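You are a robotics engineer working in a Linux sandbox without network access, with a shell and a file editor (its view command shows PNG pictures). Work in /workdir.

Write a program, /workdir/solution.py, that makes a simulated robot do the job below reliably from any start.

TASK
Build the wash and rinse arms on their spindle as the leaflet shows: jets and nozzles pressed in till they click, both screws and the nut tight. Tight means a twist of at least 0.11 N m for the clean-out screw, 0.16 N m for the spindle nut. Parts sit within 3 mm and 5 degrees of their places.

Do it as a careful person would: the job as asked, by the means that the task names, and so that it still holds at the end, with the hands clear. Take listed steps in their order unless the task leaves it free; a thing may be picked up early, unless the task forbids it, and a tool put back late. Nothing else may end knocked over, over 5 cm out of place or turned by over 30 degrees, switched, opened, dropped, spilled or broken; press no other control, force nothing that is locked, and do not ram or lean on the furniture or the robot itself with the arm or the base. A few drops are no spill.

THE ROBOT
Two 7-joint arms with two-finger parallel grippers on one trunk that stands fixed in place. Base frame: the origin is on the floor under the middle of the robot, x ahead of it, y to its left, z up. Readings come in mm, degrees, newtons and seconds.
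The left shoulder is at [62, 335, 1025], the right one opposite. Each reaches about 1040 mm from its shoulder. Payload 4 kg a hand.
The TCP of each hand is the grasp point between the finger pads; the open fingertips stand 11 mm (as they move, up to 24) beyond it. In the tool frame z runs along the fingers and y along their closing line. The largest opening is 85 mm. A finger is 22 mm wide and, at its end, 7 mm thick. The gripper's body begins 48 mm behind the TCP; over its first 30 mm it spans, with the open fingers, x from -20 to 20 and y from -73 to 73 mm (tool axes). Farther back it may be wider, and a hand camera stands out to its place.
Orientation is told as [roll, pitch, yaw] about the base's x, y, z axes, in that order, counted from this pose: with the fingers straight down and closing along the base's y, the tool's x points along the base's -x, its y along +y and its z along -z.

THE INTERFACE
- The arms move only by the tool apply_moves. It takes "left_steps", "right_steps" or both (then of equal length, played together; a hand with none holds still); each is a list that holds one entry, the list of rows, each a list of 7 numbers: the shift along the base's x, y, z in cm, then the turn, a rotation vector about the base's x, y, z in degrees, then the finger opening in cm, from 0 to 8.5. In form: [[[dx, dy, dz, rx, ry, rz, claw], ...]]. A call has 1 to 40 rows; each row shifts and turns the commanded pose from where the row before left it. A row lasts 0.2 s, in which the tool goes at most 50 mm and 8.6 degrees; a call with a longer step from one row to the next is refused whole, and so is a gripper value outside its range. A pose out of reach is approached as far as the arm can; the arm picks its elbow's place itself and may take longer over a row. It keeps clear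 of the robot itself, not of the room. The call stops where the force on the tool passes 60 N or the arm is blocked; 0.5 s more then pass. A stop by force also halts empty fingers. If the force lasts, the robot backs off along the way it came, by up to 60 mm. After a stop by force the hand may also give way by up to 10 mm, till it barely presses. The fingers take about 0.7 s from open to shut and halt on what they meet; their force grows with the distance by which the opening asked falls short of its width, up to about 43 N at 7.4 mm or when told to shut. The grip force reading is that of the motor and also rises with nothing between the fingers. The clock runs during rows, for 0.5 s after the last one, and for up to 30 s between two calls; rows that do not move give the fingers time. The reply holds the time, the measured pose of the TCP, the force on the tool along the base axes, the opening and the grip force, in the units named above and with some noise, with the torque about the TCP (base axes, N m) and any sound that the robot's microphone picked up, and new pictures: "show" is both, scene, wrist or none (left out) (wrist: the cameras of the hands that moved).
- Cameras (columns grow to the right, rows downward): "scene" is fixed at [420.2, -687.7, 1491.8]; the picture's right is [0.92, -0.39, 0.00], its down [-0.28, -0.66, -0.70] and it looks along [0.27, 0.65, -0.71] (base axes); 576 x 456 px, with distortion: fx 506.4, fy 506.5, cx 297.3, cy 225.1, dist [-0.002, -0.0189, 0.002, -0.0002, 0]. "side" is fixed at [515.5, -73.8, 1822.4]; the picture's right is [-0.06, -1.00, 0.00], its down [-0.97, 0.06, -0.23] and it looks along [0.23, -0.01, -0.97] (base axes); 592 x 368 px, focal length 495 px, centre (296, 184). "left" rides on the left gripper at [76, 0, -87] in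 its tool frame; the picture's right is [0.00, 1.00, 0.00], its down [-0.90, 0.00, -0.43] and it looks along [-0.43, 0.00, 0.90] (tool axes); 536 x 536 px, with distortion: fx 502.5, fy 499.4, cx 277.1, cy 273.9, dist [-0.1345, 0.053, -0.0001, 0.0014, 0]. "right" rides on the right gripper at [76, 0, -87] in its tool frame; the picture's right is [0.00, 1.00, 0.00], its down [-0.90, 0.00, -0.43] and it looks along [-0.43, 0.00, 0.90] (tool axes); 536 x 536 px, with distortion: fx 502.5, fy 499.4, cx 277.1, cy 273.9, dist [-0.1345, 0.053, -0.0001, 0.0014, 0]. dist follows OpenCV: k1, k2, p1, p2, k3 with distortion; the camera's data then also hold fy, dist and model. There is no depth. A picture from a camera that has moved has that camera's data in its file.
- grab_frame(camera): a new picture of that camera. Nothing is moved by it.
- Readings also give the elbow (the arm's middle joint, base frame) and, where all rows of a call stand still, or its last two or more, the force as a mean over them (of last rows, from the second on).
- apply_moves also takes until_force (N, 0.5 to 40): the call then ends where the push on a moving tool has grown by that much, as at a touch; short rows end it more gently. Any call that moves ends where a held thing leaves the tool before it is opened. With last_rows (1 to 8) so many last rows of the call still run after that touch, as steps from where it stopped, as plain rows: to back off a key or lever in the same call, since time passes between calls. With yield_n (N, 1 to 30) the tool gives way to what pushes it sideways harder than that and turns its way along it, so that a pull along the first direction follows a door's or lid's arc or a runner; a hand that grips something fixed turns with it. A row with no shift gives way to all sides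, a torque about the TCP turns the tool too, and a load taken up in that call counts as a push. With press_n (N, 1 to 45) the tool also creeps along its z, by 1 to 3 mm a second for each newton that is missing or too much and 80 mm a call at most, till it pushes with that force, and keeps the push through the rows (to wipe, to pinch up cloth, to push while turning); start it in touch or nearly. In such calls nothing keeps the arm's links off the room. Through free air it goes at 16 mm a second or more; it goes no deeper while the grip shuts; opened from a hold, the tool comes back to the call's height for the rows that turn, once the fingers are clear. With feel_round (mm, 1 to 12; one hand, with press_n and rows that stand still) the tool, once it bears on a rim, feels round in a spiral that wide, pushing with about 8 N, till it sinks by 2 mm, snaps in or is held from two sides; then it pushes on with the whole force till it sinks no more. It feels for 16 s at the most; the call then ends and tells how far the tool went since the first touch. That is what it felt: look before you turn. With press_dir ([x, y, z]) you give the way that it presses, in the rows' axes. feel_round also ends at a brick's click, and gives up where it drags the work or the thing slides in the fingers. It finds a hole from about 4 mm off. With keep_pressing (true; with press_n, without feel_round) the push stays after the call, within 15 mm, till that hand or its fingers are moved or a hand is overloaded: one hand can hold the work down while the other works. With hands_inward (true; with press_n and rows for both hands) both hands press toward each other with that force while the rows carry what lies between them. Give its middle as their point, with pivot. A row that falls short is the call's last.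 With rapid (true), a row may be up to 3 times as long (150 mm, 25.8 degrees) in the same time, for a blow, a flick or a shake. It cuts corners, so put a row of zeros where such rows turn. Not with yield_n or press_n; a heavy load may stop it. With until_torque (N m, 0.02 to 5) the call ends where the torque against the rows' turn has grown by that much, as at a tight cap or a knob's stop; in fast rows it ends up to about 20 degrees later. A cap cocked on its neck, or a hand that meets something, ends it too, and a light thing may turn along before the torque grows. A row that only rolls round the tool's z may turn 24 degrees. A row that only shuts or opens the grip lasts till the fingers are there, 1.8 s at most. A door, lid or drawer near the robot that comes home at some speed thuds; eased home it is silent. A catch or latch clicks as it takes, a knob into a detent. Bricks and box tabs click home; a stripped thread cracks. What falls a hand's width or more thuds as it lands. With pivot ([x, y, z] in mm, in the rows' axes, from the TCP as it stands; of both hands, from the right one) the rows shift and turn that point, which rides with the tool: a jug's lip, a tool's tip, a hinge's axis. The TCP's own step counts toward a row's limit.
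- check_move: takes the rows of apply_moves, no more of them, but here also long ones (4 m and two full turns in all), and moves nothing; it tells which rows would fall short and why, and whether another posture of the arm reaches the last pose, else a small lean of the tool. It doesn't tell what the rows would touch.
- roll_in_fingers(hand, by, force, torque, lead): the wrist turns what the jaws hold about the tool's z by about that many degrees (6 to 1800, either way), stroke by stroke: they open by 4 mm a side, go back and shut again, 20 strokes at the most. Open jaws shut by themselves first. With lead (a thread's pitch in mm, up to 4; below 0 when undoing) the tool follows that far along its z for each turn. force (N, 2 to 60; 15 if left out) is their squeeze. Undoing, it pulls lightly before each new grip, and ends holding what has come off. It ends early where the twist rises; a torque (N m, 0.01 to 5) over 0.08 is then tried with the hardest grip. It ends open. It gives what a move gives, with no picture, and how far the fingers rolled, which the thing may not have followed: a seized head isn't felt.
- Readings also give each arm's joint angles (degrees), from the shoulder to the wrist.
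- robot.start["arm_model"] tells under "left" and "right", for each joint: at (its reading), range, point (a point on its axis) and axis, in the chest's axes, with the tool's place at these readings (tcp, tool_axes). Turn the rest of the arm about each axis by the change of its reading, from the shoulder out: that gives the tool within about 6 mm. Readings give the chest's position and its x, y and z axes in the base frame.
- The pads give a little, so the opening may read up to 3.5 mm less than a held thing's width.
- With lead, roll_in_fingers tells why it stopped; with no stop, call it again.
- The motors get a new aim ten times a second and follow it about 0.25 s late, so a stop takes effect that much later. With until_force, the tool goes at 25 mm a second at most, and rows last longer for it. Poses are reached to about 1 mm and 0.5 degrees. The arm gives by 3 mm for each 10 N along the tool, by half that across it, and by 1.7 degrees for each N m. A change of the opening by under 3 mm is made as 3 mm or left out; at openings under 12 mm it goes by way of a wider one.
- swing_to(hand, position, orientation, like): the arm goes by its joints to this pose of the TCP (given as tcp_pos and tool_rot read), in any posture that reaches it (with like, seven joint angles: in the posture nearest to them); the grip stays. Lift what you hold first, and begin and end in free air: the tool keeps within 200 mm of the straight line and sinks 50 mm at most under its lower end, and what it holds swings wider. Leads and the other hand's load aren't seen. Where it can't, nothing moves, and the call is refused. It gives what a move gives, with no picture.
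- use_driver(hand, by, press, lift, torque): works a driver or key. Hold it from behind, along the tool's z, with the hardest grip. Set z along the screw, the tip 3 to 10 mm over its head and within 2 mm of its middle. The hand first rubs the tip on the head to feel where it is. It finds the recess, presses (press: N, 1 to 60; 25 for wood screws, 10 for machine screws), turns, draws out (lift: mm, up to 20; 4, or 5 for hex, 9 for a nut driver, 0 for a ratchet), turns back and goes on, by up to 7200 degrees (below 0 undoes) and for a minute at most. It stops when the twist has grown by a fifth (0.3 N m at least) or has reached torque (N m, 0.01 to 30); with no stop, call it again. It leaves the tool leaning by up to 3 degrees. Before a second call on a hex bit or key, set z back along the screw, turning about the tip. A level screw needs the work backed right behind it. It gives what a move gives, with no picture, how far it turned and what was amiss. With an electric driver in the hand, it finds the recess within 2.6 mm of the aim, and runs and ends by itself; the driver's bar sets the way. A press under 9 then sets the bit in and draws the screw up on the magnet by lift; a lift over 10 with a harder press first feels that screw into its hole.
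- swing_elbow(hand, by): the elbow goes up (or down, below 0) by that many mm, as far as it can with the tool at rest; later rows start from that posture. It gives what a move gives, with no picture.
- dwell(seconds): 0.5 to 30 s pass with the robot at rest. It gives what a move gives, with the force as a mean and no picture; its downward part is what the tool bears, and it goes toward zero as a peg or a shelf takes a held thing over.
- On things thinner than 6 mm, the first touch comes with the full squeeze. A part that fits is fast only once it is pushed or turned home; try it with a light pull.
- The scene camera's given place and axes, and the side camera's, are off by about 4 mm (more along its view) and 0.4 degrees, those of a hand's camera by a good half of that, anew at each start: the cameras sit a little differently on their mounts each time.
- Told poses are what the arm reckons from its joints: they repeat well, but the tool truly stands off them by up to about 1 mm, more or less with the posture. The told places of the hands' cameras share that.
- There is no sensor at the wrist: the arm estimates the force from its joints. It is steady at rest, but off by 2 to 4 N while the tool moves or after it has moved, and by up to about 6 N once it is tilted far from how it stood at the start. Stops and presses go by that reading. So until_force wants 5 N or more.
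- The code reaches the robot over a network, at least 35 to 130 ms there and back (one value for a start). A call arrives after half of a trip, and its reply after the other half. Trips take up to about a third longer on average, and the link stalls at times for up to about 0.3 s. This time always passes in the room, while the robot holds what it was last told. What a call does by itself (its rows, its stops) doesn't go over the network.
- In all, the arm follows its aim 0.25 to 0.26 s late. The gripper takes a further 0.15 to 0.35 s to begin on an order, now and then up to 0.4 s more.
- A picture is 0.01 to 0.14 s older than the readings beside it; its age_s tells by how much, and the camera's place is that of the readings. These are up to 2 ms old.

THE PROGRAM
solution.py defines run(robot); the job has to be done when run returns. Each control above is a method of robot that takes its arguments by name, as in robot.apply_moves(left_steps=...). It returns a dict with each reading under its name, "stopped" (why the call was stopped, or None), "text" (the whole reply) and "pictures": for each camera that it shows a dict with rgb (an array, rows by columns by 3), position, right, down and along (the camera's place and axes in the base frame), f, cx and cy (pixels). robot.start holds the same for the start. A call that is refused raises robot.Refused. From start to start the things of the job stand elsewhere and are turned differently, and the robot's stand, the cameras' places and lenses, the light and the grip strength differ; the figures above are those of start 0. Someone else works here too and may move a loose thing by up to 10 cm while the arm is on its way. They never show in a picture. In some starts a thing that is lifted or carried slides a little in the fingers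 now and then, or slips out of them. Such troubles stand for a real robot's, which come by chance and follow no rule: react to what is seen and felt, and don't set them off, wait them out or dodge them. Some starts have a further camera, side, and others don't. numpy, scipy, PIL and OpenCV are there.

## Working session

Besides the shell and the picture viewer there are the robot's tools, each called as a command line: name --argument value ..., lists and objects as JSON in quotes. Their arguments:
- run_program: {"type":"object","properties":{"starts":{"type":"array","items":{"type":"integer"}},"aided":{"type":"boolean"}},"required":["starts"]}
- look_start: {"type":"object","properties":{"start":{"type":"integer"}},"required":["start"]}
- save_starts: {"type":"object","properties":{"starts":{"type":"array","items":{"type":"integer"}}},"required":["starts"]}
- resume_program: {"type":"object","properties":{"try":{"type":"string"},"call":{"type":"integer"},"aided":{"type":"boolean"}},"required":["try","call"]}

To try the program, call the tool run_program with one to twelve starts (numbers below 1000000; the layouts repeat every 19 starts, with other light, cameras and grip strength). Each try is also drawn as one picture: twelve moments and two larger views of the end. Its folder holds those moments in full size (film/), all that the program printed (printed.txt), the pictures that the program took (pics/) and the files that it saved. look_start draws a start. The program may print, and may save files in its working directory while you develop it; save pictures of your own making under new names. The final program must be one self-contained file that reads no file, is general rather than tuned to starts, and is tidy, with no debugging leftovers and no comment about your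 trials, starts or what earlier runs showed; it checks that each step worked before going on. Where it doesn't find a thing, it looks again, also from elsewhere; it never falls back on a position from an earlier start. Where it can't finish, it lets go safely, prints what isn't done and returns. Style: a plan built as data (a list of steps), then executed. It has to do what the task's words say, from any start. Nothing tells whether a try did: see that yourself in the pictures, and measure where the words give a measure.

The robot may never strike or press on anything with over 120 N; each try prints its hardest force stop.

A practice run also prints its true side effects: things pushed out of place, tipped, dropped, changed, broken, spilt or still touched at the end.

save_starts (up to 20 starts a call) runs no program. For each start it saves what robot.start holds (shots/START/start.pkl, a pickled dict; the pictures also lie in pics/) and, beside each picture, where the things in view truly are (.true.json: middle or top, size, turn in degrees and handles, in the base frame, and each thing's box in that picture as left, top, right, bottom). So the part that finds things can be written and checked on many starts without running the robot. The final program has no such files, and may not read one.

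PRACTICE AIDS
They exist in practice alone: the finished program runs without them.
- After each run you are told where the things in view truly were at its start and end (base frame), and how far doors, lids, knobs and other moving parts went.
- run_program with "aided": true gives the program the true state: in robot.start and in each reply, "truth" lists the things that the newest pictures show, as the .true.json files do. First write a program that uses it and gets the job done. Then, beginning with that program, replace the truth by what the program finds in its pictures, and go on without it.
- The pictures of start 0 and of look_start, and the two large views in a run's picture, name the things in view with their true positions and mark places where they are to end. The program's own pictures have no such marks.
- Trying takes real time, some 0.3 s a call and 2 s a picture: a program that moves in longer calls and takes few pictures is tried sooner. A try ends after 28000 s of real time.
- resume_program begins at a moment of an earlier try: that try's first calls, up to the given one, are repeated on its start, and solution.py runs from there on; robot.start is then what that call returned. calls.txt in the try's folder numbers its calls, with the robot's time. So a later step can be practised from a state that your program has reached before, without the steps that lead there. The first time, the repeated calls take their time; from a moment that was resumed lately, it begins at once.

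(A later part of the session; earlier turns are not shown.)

View /workdir/v/m.png

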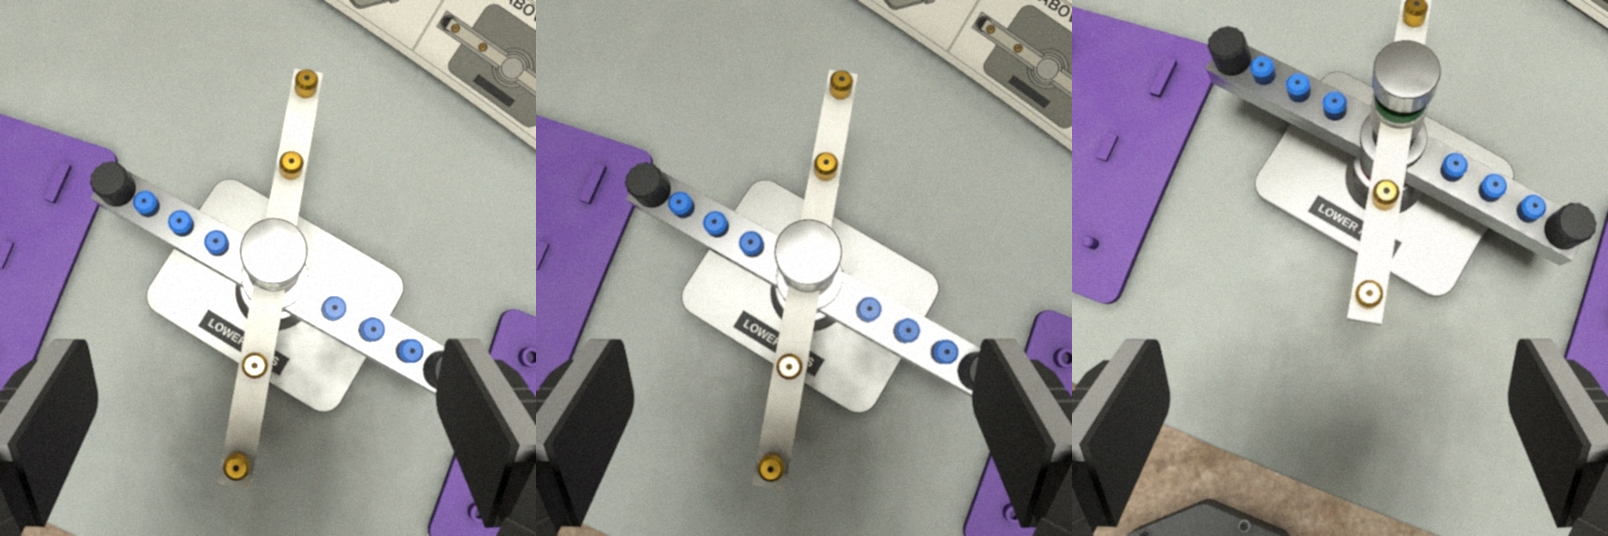

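```bash
cd /workdir && wc -l src/*.py && cat src/job.py
```

```text
   58 src/dbg.py
   21 src/e1.py
   41 src/e2.py
   25 src/e3.py
   14 src/e4.py
   23 src/e5.py
   29 src/e6.py
   16 src/e7.py
   22 src/e8.py
  717 src/job.py
  249 src/motion.py
  108 src/motion_v0.py
  153 src/parts.py
  129 src/stray0.py
   35 src/t11.py
   21 src/t12.py
  217 src/vision.py
 1878 total

# ---------------------------------------------------------------- the job

class Job:
    """The steps of the work, and what is known of the things on the table."""

    def __init__(self, robot):
        self.robot = robot
        self.left, self.right = Hand(robot, 'left'), Hand(robot, 'right')
        self.rest = {self.left: np.array([590.0, 245, 1050]), self.right: np.array([600.0, -345, 1030])}
        self.spindle, self.plate = None, None
        self.angles = {}        # for each arm on the spindle, where its first half points
        self.steadied = False   # whether the left hand holds the rinse arm on the spindle
        self.tried = []         # the grips that have failed on a part that got away
        self.spot = None        # once a screw, jet or nozzle stands in its hole, where its top belongs

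    # ---- looking about

    def wake(self):
        """Bring both hands over their mats and find how each camera sits, from the fingers in its picture."""
        for hand in (self.right, self.left):
            hand.swing(self.rest[hand], lean(0, 35))
            shifts = []
            for offset in ([25, 0, -20], [0, 0, 0]):
                hand.go((self.rest[hand] + offset, lean(0, 35), 40), opening=85)
                self.robot.tag = 'calib'  #D
                view = hand.look()
                place, _, score = view.fit(turned(pad_marks(85.2), view.rot), view.tcp, reach=8, rise=9, step=1.0, hide=False)
                if score < 0.4:
                    raise Trouble(f'the {hand.side} camera does not show its fingers')
                shifts.append((view.tcp - place) @ view.rot)
            hand.camera_shift = hand.camera_shift + np.mean(shifts, axis=0)
            log('calib', np.round(shifts, 2), score)  #D

    def park(self, hand):
        if hand is self.left and self.steadied:
            self.steadied = False
            self.let_go(hand, 60)
        if np.linalg.norm(hand.aim - self.rest[hand]) > 5:
            hand.travel(self.rest[hand], lean(0, 35), opening=None if hand.part else 85)

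    def other(self, hand):
        return self.left if hand is self.right else self.right

    def overlook(self, hand, place, height, azimuth, tilt=35):
        """Take a picture from this height with the place in its middle."""
        rot = lean(azimuth, tilt)
        along = rot @ [-0.43, 0, 0.9]
        pos = place + along * (height - place[2]) / along[2] - rot @ CAMERA
        hand.travel(hand.within_reach(pos, rot), rot, opening=None if hand.part else 85)
        return hand.look()

    def find_stand(self):
        hand = self.right
        self.park(self.other(hand))
        middle = np.array([735.0, -75, STAND.top]) if self.spindle is None else at_height(self.spindle, STAND.top)
        self.robot.tag = 'stand'  #D
        for offset in ([0, 0, 0], [-90, 0, 0], [80, 0, 0], [0, 90, 0], [0, -90, 0]):
            view = self.overlook(hand, middle + offset, 1130, bearing(middle - hand.shoulder))
            found = view.search(STAND, STAND.top, on_mat=False)
            log('stand', found[:2])  #D
            if found:
                self.spindle, plate, _ = found[0]
                for arm in self.angles:
                    self.angles[arm] += wrap(plate - self.plate, 180)
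                self.plate = plate
                self.sight_arms(view)
                return
        raise Trouble('the stand is not to be seen')

    def sight_spindle(self, view):
        """Measure the spindle's place anew in a close picture."""
        place, angle, score = view.fit(STAND.marks, at_height(self.spindle, STAND.top), self.plate, reach=6, swing=3, step=1.0)
        tip, _, tip_score = view.fit(TIP_MARKS, at_height(self.spindle, SPINDLE_TIP), reach=4.5, step=0.4, hide=False)
        log('spindle', place.round(1), round(angle, 1), round(score, 2), tip.round(2), round(tip_score, 2))  #D
        if tip_score < 0.3 or score < 0.15:
            raise Moved('the stand is not where it was')
        self.spindle = tip

    def sight_plate(self, view):
        """See that the stand is still there."""
        place, angle, score = view.fit(STAND.marks, at_height(self.spindle, STAND.top), self.plate, reach=6, swing=4, step=1.0)
        log('plate', place.round(1), round(angle, 1), round(score, 2))  #D
        if score < STAND.clear:
            raise Moved('the stand is not where it was')
        self.plate = angle

    def sight_arm(self, view, arm):
        """Note where an arm on the spindle points."""
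        _, angle, score = view.fit(arm.outline, at_height(self.spindle, arm.seated), self.angles[arm], reach=3, swing=90, step=1.2)
        log('arm', arm.name, round(angle, 1), round(score, 2), 'expected', round(self.angles[arm], 1))  #D
        self.robot.show(arm.name, 'stand')  #D
        if score < 0.25:
            raise Trouble(f'the {arm.name} is not to be seen on the spindle')
        self.angles[arm] += wrap(angle - self.angles[arm], 180)

    def sight_arms(self, view):
        """Note where the arms point. The wash arm cannot be measured while the rinse arm lies over it."""
        for arm in reversed(self.angles):
            if all(abs(wrap(self.angles[arm] - angle, 180)) > 15 for upper, angle in self.angles.items() if upper.bar > arm.bar):
                self.sight_arm(view, arm)

    def survey(self):
        """Look at the stand from above and note where its arms point."""
        self.park(self.left)
        self.robot.tag = 'arm'  #D
        view = self.overlook(self.right, at_height(self.spindle, 850), 1150, bearing(self.spindle - self.right.shoulder))
        self.sight_plate(view)
        self.sight_arms(view)

    def find(self, hand, part):
        """Look over the hand's mat for a part of this kind. Gives its top's place and its angle."""
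        self.robot.tag = 'survey'  #D
        if hand.ready is not None:
            place, hand.ready = hand.ready, None
            return place, 0.0
        for offset in ([0, 0, 0], [50, -45, -30], [-40, 45, 0]):
            hand.travel(self.rest[hand] + offset, lean(0, 35), opening=85)
            found = hand.look().search(part, part.top, on_mat=True)
            log('find', part.name, [(p[:2].round(1).tolist(), round(a), round(s, 2)) for p, a, s in found])  #D
            hand.others = [place for place, _, _ in found[1:]]
            if found:
                return found[0][:2]
        raise Lost(hand, part, 'is not on its mat')

    # ---- taking and holding

    def take(self, hand, part):
        """Pick a part off its mat, unless the hand has it already."""
        if hand.part is part:
            return
        place, angle = self.find(hand, part)
        azimuth = 0.0
        if part.outline is not None:
            azimuth = min((wrap(angle + turn) for turn in (part.skew, -part.skew, 180 + part.skew, 180 - part.skew)),
                          key=lambda turn: hand.span(place, lean(turn, part.tilt)))
        rot = lean(azimuth, part.tilt)
        hand.origin = place, rot
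        hand.travel(at_height(place, 797) - toe(rot, part.diameter), rot, opening=part.diameter + 10)
        self.robot.tag = 'near'  #D
        view = hand.look()
        place, angle, score = view.fit(part.marks, place, angle, reach=5, swing=0 if part.outline is None else 2, step=0.5)
        log('near', place.round(2), round(angle, 1), round(score, 2), view.tinted(part.tint, place + part.face).mean())  #D
        self.robot.show(part.name, near=place)  #D
        if score < part.clear * 0.8 or view.tinted(part.tint, place + part.face).mean() < part.share / 2:
            raise Lost(hand, part, 'is not where it was seen')
        if place[2] == part.top:
            hand.seats.append([*place[:2], MAT + 8, min(part.diameter / 2, 11)])
        self.grasp(hand, part, place, place - UP * part.grip - heading(azimuth) * 1.5 - toe(rot, part.diameter), rot, part.grip + 4)
        self.check_hold(hand)

    def grasp(self, hand, part, point, pos, rot, height):
        """Come down to this pose, gently from that height on, shut the fingers on the part at the point and lift it."""
        hand.go((pos + UP * height, rot, 15))
        if not hand.move((pos, rot, 4), until_force=9) and hand.pos[2] > pos[2] + 2:
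            hand.go((hand.pos + UP * 40, None, 20))
            raise Lost(hand, part, 'does not go between the fingers')
        hand.part, hand.hold, hand.origin = part, (point - hand.pos) @ hand.rot * [1, 0, 1], (point, rot)
        hand.go(opening=0)
        hand.go((pos + UP * 14, rot, 4), (pos + UP * 45, rot, 16))
        self.check_width(hand)

    def check_width(self, hand):
        if abs(hand.width + 0.6 - hand.part.diameter) > 2.5:
            part = hand.part
            self.put_back(hand)
            raise Lost(hand, part, 'does not sit in the fingers')

    def check_hold(self, hand, view=None):
        """See that the part is still in the fingers, and how it sits there."""
        part = hand.part
        self.check_width(hand)
        self.robot.tag = 'held'  #D
        view = view or hand.look()
        top, _, score = view.fit(part.rims, hand.held_top(), reach=3, step=0.4)
        log('held', part.name, 'shift', ((top - hand.held_top()) @ spin(bearing(hand.rot[:, 0]))).round(2), round(score, 2), top.round(1))  #D
        self.robot.show(part.name, near=top)  #D
        if score >= part.clear * 0.7:
            hand.hold = (top - hand.pos) @ hand.rot

    def let_go(self, hand, rise):
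        hand.part = None
        hand.go(opening=hand.width + 10)
        hand.go((hand.aim + UP * 12, None, 6), (hand.aim + UP * rise, None, 25))

    def put_back(self, hand):
        """Set what the hand holds down where it was taken."""
        if hand.part and hand.width > 5:
            place, rot = hand.origin
            hand.travel(hand.carrying(place + UP * 40, rot), rot)
            self.lower(hand, place[2], 4)
        self.let_go(hand, 40)

    # ---- a part that got away

    def recover(self, hand, part):
        """Find a part that got away, and handle it till it stands upright to be taken as usual."""
        if hand.part:
            self.put_back(hand)
        for _ in range(4):
            hand.rise()
            hand.swing(self.rest[hand], lean(0, 35))
            self.park(self.other(hand))
            middle, axis, floor, posts = self.hunt(hand, part)
            if axis[2] < -0.988:
                hand.astray, hand.ready = None, middle - axis * part.middle
                return
            if gap(middle, self.spindle) < 190:
                for arm in reversed(self.angles):
                    self.turn(arm, bearing(middle - self.spindle) + 90, 30, 180)
            self.regrip(hand, part, middle, axis, floor, posts)
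        raise Trouble(f'the {part.name} does not stand up')

    def built(self):
        """The spindle and the arms on it, as posts."""
        return [[*self.spindle[:2], NUT.seated, 30]] + [[*(self.spindle + heading(angle) * radius)[:2], arm.seated + 15, 22]
                                                        for arm, angle in self.angles.items() for radius in range(-126, 127, 21)]

    def hunt(self, hand, part):
        """Look for a part, farther and farther from where it last was.

        Gives the middle of its head, its axis, the height of the floor under it and the low things round it as posts.
        """
        last, seen = at_height(hand.origin[0], MAT), []
        known = [(place - UP * part.height / 3, part.diameter / 2 + 5) for place in hand.others]
        known += [(np.array([x, y, top - 25]), radius + 15) for x, y, top, radius in self.built()] + [(at_height(self.spindle, 790), 45)]
        centres = sorted(grid([640, 800], self.rest[hand][1] + np.array([-230, 0, 230]), [MAT]), key=lambda centre: gap(centre, last))
        for centre in [last, *centres]:
            self.robot.tag = 'hunt'  #D
            view = self.overlook(hand, centre, 1130, bearing(centre - hand.shoulder))
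            for place in sorted(view.blobs(part, known), key=lambda place: gap(place, last)):
                if not 525 < place[0] < 940 or any(gap(place, other) < 12 for other in seen):
                    continue
                seen.append(place)
                azimuth = bearing(place - hand.shoulder)
                self.robot.tag = 'examine'  #D
                views = [self.overlook(hand, place + spin(azimuth) @ offset, 1060, azimuth) for offset in ([17, 105, 0], [-100, 0, 0], [17, -105, 0])]
                middle, axis, score = locate(views, part, place)
                log('locate', part.name, place.round(), middle.round(1), axis.round(2), round(score, 2))  #D
                self.robot.show(part.name, near=middle)  #D
                if score > 0.32:
                    around = at_height(middle, MAT) + grid(*[np.arange(-32, 33, 4)] * 2)
                    mat = around[views[1].tinted('purple', around)]
                    on_mat = np.linalg.norm(mat - middle, axis=1).min(initial=99) < 20 and gap(mat.mean(axis=0), middle) < 13
                    floor = MAT if on_mat or middle[2] - part.depth(axis) > MAT - 2 else TABLE
                    hand.origin = middle, hand.rot
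                    return *at_rest(part, middle, axis, floor), floor, [[*point, 3] for point in mat if floor == TABLE]
        raise Trouble(f'the {part.name} is not to be found')

    def surroundings(self, hand, stray):
        """Look over the hand's mat. Gives what stands there as posts, and a bare spot on the table."""
        self.park(hand)
        self.robot.tag = 'around'  #D
        view = hand.look()
        posts = hand.seats + self.built()
        for part in KITS[hand.side]:
            posts += [[*place, part.diameter / 2] for place, _, _ in view.search(part, part.top, on_mat=True) if gap(place, stray) > 14]
        places = grid(np.arange(570, 800, 10), self.rest[hand][1] + np.arange(-200, 201, 10), [TABLE])
        discs = places[:, None] + np.vstack([circle(size, count=16)[:, :3] for size in (20, 50, 80)])
        bare = (view.in_sight(discs) & view.tinted('pale', discs)).mean(axis=1)
        return posts, places[np.argmax(bare - np.linalg.norm(places - self.rest[hand], axis=1) / 2000)]

    def regrip(self, hand, part, middle, axis, floor, low):
        """Take a part as it lies and set it down on the bare table, upright if one turn of the hand can do that."""
        posts, spot = self.surroundings(hand, middle)
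        posts = np.array(posts + low)
        shapes = [(part, middle, axis, 0)]
        if abs(axis[2]) < 0.1:      # a lying part can be taken end to end as well, like a disc on its edge
            disc = Part(part.name, part.tint, part.height, 4, 0, 0, [(part.height, 0)], [0])
            shapes.append((disc, middle + axis * (part.height / 2 - part.middle), np.cross(UP, axis), 4))
< truncated lines 290-425 >
...  for _ in range(7):
            if abs(wrap(angle - self.angles[arm], period)) <= tolerance:
                return
            self.push_round(arm, wrap(angle - self.angles[arm], period))
        raise Trouble(f'the {arm.name} does not turn as it should')

    def present(self, arm, half):
        self.turn(arm, self.working_angle(arm) - 180 * half, 10)

    # ---- screws, jets and nozzles

    def over_hole(self, part, half, radius):
        """Bring the held part right over its hole. Gives the hole's place."""
        hand, arm = self.right, part.arm
        azimuth = bearing(self.spindle - hand.shoulder)
        if arm is RINSE_ARM:
            azimuth = bearing(self.spindle + heading(self.working_angle(arm)) * radius - hand.shoulder)
        rot = lean(azimuth, part.tilt)
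        nadir = (rot @ (CAMERA - hand.hold)) * [1, 1, 0]
        for _ in range(3):
            outward = heading(self.angles[arm] + 180 * half)
            hole = at_height(self.spindle, arm.bar) + outward * radius
            hand.travel(hand.carrying(hole + UP * (30 + part.height) - nadir, rot), rot)
            self.robot.tag = 'hole'  #D
            view = hand.look()
            self.check_hold(hand, view)
            hub, angle, score = view.fit(arm.marks, at_height(self.spindle, arm.seated), self.angles[arm], reach=2.5, swing=12, step=0.8)
            guess = at_height(hub, arm.bar) + heading(angle + 180 * half) * radius
            hole, _, hole_score = view.fit(part.hole, guess, reach=2, step=0.3)
            log('hole', hub.round(1), round(angle, 1), round(score, 2), hole.round(2), (hole - guess).round(1), round(hole_score, 2))  #D
            self.robot.show(arm.name)  #D
            if score < 0.2 or hole_score < 0.2:
                raise Moved(f'the hole for the {part.name} is not to be seen')
            self.angles[arm] = angle
            if gap(hole, view.eye) < 10:
                hand.go((hand.carrying(hole + UP * (22 + part.height), rot), rot, 20))
                hand.settle(hand.carrying(hole + UP * (3 + part.height), rot), rot, 0.3)
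                log('miss', (hand.held_top() - hole).round(2))  #D
                return hole
        raise Trouble(f'the {part.name} does not come over its hole')

    def enter(self, part, half, radius):
        """Set a part from the mat into its hole, as deep as it goes freely."""
        hand, arm = self.right, part.arm
        if not hand.part:
            self.present(arm, half)
        if arm is WASH_ARM:
            self.park(self.left)
        elif not self.steadied:
            self.steady(arm, 1 - half)
        self.take(hand, part)
        hole = self.over_hole(part, half, radius)
        hand.clicked = False
        expected = arm.bar + part.height - part.free - arm.dip * radius
        hand.move((hand.aim + UP * (expected - 3 - hand.held_top()[2]), None, 2))
        short = hand.held_top()[2] - expected
        log('entered', round(short, 1), (hand.held_top() - hole).round(1), hand.force)  #D
        self.robot.tag = 'entered'; hand.look(); self.robot.show(part.name, arm.name, near=hole)  #D
        slack = max(part.free - 1.5, 3.5)
        if short > slack or part.free < slack:      # a short way in cannot be told from standing on the rim
            self.feel_in(hand, 2, force=9)
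            log('felt', round(hand.held_top()[2] - expected, 1), (hand.held_top() - hole).round(1), hand.force)  #D
        if hand.held_top()[2] - expected > slack:
            self.reject(part, 'does not enter its hole')
        self.spot = at_height(hole, part.seated) + heading(self.angles[arm] + 180 * half)

    def reject(self, part, why):
        """Take a screw, jet or nozzle back to the mat, to be gripped anew."""
        self.spot = None
        self.right.go((self.right.aim + UP * 40, None, 8))
        self.put_back(self.right)
        raise Lost(self.right, part, why)

    def press(self, hand, most):
        """Press down in steps, keeping over the spot, till it clicks or the force is reached. Then ease off."""
        start, total, spot = hand.aim, np.zeros(3), self.spot
        down = -UP - hand.rot[:, 2] * [0.5, 0.5, 0]     # a leaning hand creeps forward under load
        while not (hand.clicked or hand.stopped) and hand.force[2] < min(most, 26) and total[2] > -40 and hand.held_top()[2] > spot[2] - 14:
            mend = np.clip(hand.force * 0.3 - (hand.held_top() - spot) * 1.5, -2, 2) * [1, 1, 0]
            hand.play([np.concatenate([down * 4 + mend, np.zeros(3)])])
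            total = total + down * 4 + mend
        hand.aim = hand.pos if hand.stopped else start + total
        if not hand.clicked and 22 < hand.force[2] < most - 8:
            hand.play([np.zeros(6)] * 25, press_n=most, press_dir=unit(total).tolist())
            hand.aim, hand.aim_rot = hand.pos, hand.rot
        log('pressed', hand.clicked, hand.force, (hand.held_top() - spot).round(1))  #D
        hand.move((at_height(start, hand.pos[2] + 1), None, 8))

    def plug(self, part, half, radius):
        """Set a jet or a nozzle into its hole and press it till it clicks: in the grip, then with the shut fingertips."""
        hand = self.right
        if self.spot is None:
            self.enter(part, half, radius)
        spot = self.spot
        if hand.part:
            self.press(hand, 26)
            self.robot.tag = 'pressed'; hand.look(); self.robot.show(part.name, part.arm.name, near=spot)  #D
            if not hand.clicked:
                self.check_hold(hand)
                if gap(hand.held_top(), spot) > 3.5:
                    self.reject(part, 'has tipped in the fingers')
            self.let_go(hand, 22)
        if not hand.clicked:
            rot = self.least_tilt(hand, [spot], bearing(hand.rot[:, 0]))
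            hand.hold = toe(rot, 0) @ rot
            hand.go((hand.carrying(spot + UP * 14, rot), rot, 10), opening=0)
            hand.move((hand.carrying(spot - UP * (1 + part.arm.dip * radius)), None, 2))
            self.press(hand, 45)
            gone = hand.held_top()[2] < spot[2] - 6 - part.arm.dip * radius
            hand.go((hand.aim + UP * 30, None, 10))
            if gone and not hand.clicked:
                self.spot = None
                raise Lost(hand, part, 'has left its hole')
        self.robot.tag = 'done'; hand.look(); self.robot.show(part.name, part.arm.name, near=spot)  #D
        log('CLICKED', hand.clicked)  #D
        if not hand.clicked:
            raise Trouble(f'the {part.name} does not click')
        self.spot = None

    def steady(self, arm, half):
        """Hold a half of the arm with the left hand, so that it stays put."""
        hand = self.left
        self.park(self.right)
        for z in (arm.bar + 45, arm.bar + 20):
            angle = self.angles[arm] + 180 * half
            rot = lean(angle + 180, 35)
            grasp = at_height(self.spindle, arm.bar - 12) + heading(angle) * 85 - toe(rot, arm.breadth)
            hand.travel(grasp + UP * (z - arm.bar + 12), rot, opening=arm.breadth + 24)
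            self.robot.tag = 'bar'  #D
            hub, angle, score = hand.look().fit(arm.marks, at_height(self.spindle, arm.seated), self.angles[arm], reach=2.5, swing=8, step=0.8)
            log('bar', hub.round(1), round(angle, 1), round(score, 2))  #D
            if score < 0.25:
                raise Moved(f'the {arm.name} is not where it was')
            self.angles[arm] = angle
        rot = lean(angle + 180 * half + 180, 35)
        grasp = at_height(hub, arm.bar - 12) + heading(angle + 180 * half) * 85 - toe(rot, arm.breadth)
        hand.move((grasp, rot, 5), until_force=8)
        self.steadied = True
        hand.go(opening=0)
        if abs(hand.width - arm.breadth) > 3:
            self.park(hand)
            raise Trouble(f'the {arm.name} is not in the fingers')

    def stand_back(self):
        self.park(self.right)
        self.park(self.left)

    def screw_in(self, half):
        """Stand a screw in its hole, take it from straight above and turn it tight."""
        hand = self.right
        if self.spot is None:
            self.enter(SCREW, half, 126)
        hand.part = None
        hand.go(opening=SCREW.diameter + 12)
        rot = lean(bearing(self.spindle - hand.shoulder), 0)
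        hand.go((self.spot - UP * 10 - toe(rot, SCREW.diameter), rot, 5))
        self.robot.tag = 'stood'; hand.look(); self.robot.show(SCREW.name, WASH_ARM.name, near=self.spot)  #D
        turned_by = 0
        for _ in range(3):
            hand.call('roll_in_fingers', by=1440, force=15, torque=0.25, lead=SCREW.pitch)
            turned_by += hand.reply['fingers rolled']
            if hand.stopped:
                break
        tight = 'twist' in (hand.stopped or '')
        log('SCREW', turned_by, hand.stopped)  #D
        hand.opening = hand.width
        hand.go((hand.aim + UP * 70, None, 20))
        self.unwind(hand)
        self.robot.show(SCREW.name, near=self.spot)  #D
        if not tight:
            raise Trouble('the clean-out screw does not get tight')
        self.spot = None

    def unwind(self, hand):
        """Roll the tool about its own axis till the last joint is near its middle."""
        by = hand.reply[hand.side + '_joint angles'][6] * (-1 if hand.side == 'left' else 1)
        count = int(abs(by) // 22 + 1)
        hand.play([np.concatenate([np.zeros(3), hand.rot[:, 2] * by / count])] * count)
        hand.aim, hand.aim_rot = hand.pos, hand.rot

    # ---- the nut

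    def set_nut(self):
        """Set the nut on the spindle's stud, down to where its thread begins."""
        hand = self.left
        self.take(hand, NUT)
        self.over_spindle(hand, aside=32)
        short = self.lower(hand, NUT.seated, 2, limit=6)
        log('nut entered', round(short, 1))  #D
        if short > 12:
            self.feel_in(hand, 3)
            log('nut felt', hand.held_top().round(1))  #D
        if not 5 < hand.held_top()[2] - NUT.seated < 12:
            hand.go((hand.aim + UP * 40, None, 10))
            raise Trouble('the spindle nut does not go onto its stud')
        hand.part = None

    def tighten_nut(self):
        """Turn the nut down, stroke by stroke, till two strokes have ended on a rising twist."""
        hand = self.left
        top, middle = hand.held_top(), bearing(self.spindle - hand.shoulder)

        def pose(angle, sunk=0.0):
            rot = lean(angle, NUT.tilt)
            return hand.carrying(top - UP * sunk, rot), rot

        def stroke(to, pitch):
            start = bearing(hand.aim_rot[:, 0])
            angles = np.linspace(start, to, int(abs(to - start) / 8) + 2)[1:]
            return [(*pose(angle, (start - angle) / 360 * pitch), 45) for angle in angles]

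        half = max([10] + [a for a in range(15, 65, 5) if hand.span(*pose(middle + a)) < LONGEST_SPAN - 5])
        stops = 0
        while stops < 2 and top[2] > NUT.seated - 4:
            start = bearing(hand.rot[:, 0])
            hand.move(*stroke(middle - half, NUT.pitch), until_torque=0.6)
            top = top - UP * max(start - bearing(hand.rot[:, 0]), 10) / 360 * NUT.pitch
            stops = stops + 1 if hand.stopped and top[2] < NUT.seated + 1.5 else 0
            log('stroke', round(start - bearing(hand.rot[:, 0]), 1), top.round(1), stops)  #D
            if stops < 2:
                hand.go(opening=NUT.diameter + 8)
                hand.go(*stroke(middle + half, 0))
                hand.go(opening=0)
        self.let_go(hand, 50)
        self.park(hand)
        if stops < 2:
            raise Failure('the spindle nut does not get tight')

    def swing_clear(self):
        self.turn(RINSE_ARM, self.working_angle(WASH_ARM), 25, 180)

    def line_up(self):
        """Turn both arms along the stand's plate, as the leaflet shows them: the lower one first, with the upper across it."""
        self.survey()
        for _ in range(7):
            by = wrap(self.plate - self.angles[WASH_ARM], 180)
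            middle = self.angles[WASH_ARM] + by / 2 - np.sign(by) * 18
            self.turn(RINSE_ARM, middle + 90, max(8, 50 - abs(by) / 2), 180)
            by = wrap(self.plate - self.angles[WASH_ARM], 180)
            if abs(by) <= 2.5:
                return self.turn(RINSE_ARM, self.plate, 2.5, 180)
            self.push_round(WASH_ARM, by)
        raise Trouble('the arms do not line up')


def stacking(part):
    return [(f'slide the {part.name} down the spindle', Job.stack, part),
            (f'see the {part.name} on its seat', Job.see_stacked, part)]


def screwing(half):
    return [('turn a clean-out screw tight into the wash arm', Job.screw_in, half),
            ('see where the wash arm points', Job.survey)]


def plugging(part, half, radii):
    return [(f'press a {part.name} into the {part.arm.name} till it clicks', Job.plug, part, half, radius) for radius in radii]


PLAN = [
    ('get ready', Job.wake),
    ('find the stand', Job.find_stand),
    *stacking(THRUST_WASHER), *stacking(BUSH), *stacking(WASH_ARM),
    *screwing(0), *screwing(1),
    *plugging(JET, 1, (44, 72, 100)), *plugging(JET, 0, (44, 72, 100)),
    *stacking(SPACER), *stacking(RINSE_ARM),
    *plugging(NOZZLE, 0, (58, 112)), ('let go of the rinse arm', Job.stand_back),
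    *plugging(NOZZLE, 1, (58, 112)), ('let go of the rinse arm', Job.stand_back),
    ('swing the rinse arm clear of the mat', Job.swing_clear),
    *stacking(TOP_WASHER),
    ('set the spindle nut on', Job.set_nut),
    ('turn the spindle nut tight', Job.tighten_nut),
    ('line up the arms', Job.line_up),
    ('take the hands clear', Job.stand_back),
]


def carry_out(job, action, arguments):
    """Do one step; after a trouble, find again what has moved or got away, and try again."""
    moved = False
    for attempt in range(ATTEMPTS):
        try:
            if moved:
                job.find_stand()
                moved = False
            for hand in (job.right, job.left):
                if hand.astray:
                    job.recover(hand, hand.astray)
            return action(job, *arguments)
        except Trouble as trouble:
            log('TROUBLE', trouble)  #D
            moved |= isinstance(trouble, Moved)
            if attempt == ATTEMPTS - 1:
                raise


def run(robot):
    robot = Spy(robot)  #D
    job = Job(robot)
    for number, (name, action, *arguments) in enumerate(PLAN):
        if robot.skip(job, number, name): continue  #D
        try:
            carry_out(job, action, arguments)
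        except (Trouble, Failure, robot.Refused) as trouble:
            print(f'Stopped at {number}, because {trouble}.'); PLAN[number:] = []  #D
            print(f'Stopped, because {trouble}. Not done:', *(step[0] for step in PLAN[number:]), sep='\n- ')
            for hand in (job.right, job.left):
                with contextlib.suppress(Trouble, robot.Refused):
                    job.put_back(hand)
                    job.park(hand)
            return
    print('The arms are built.')
```

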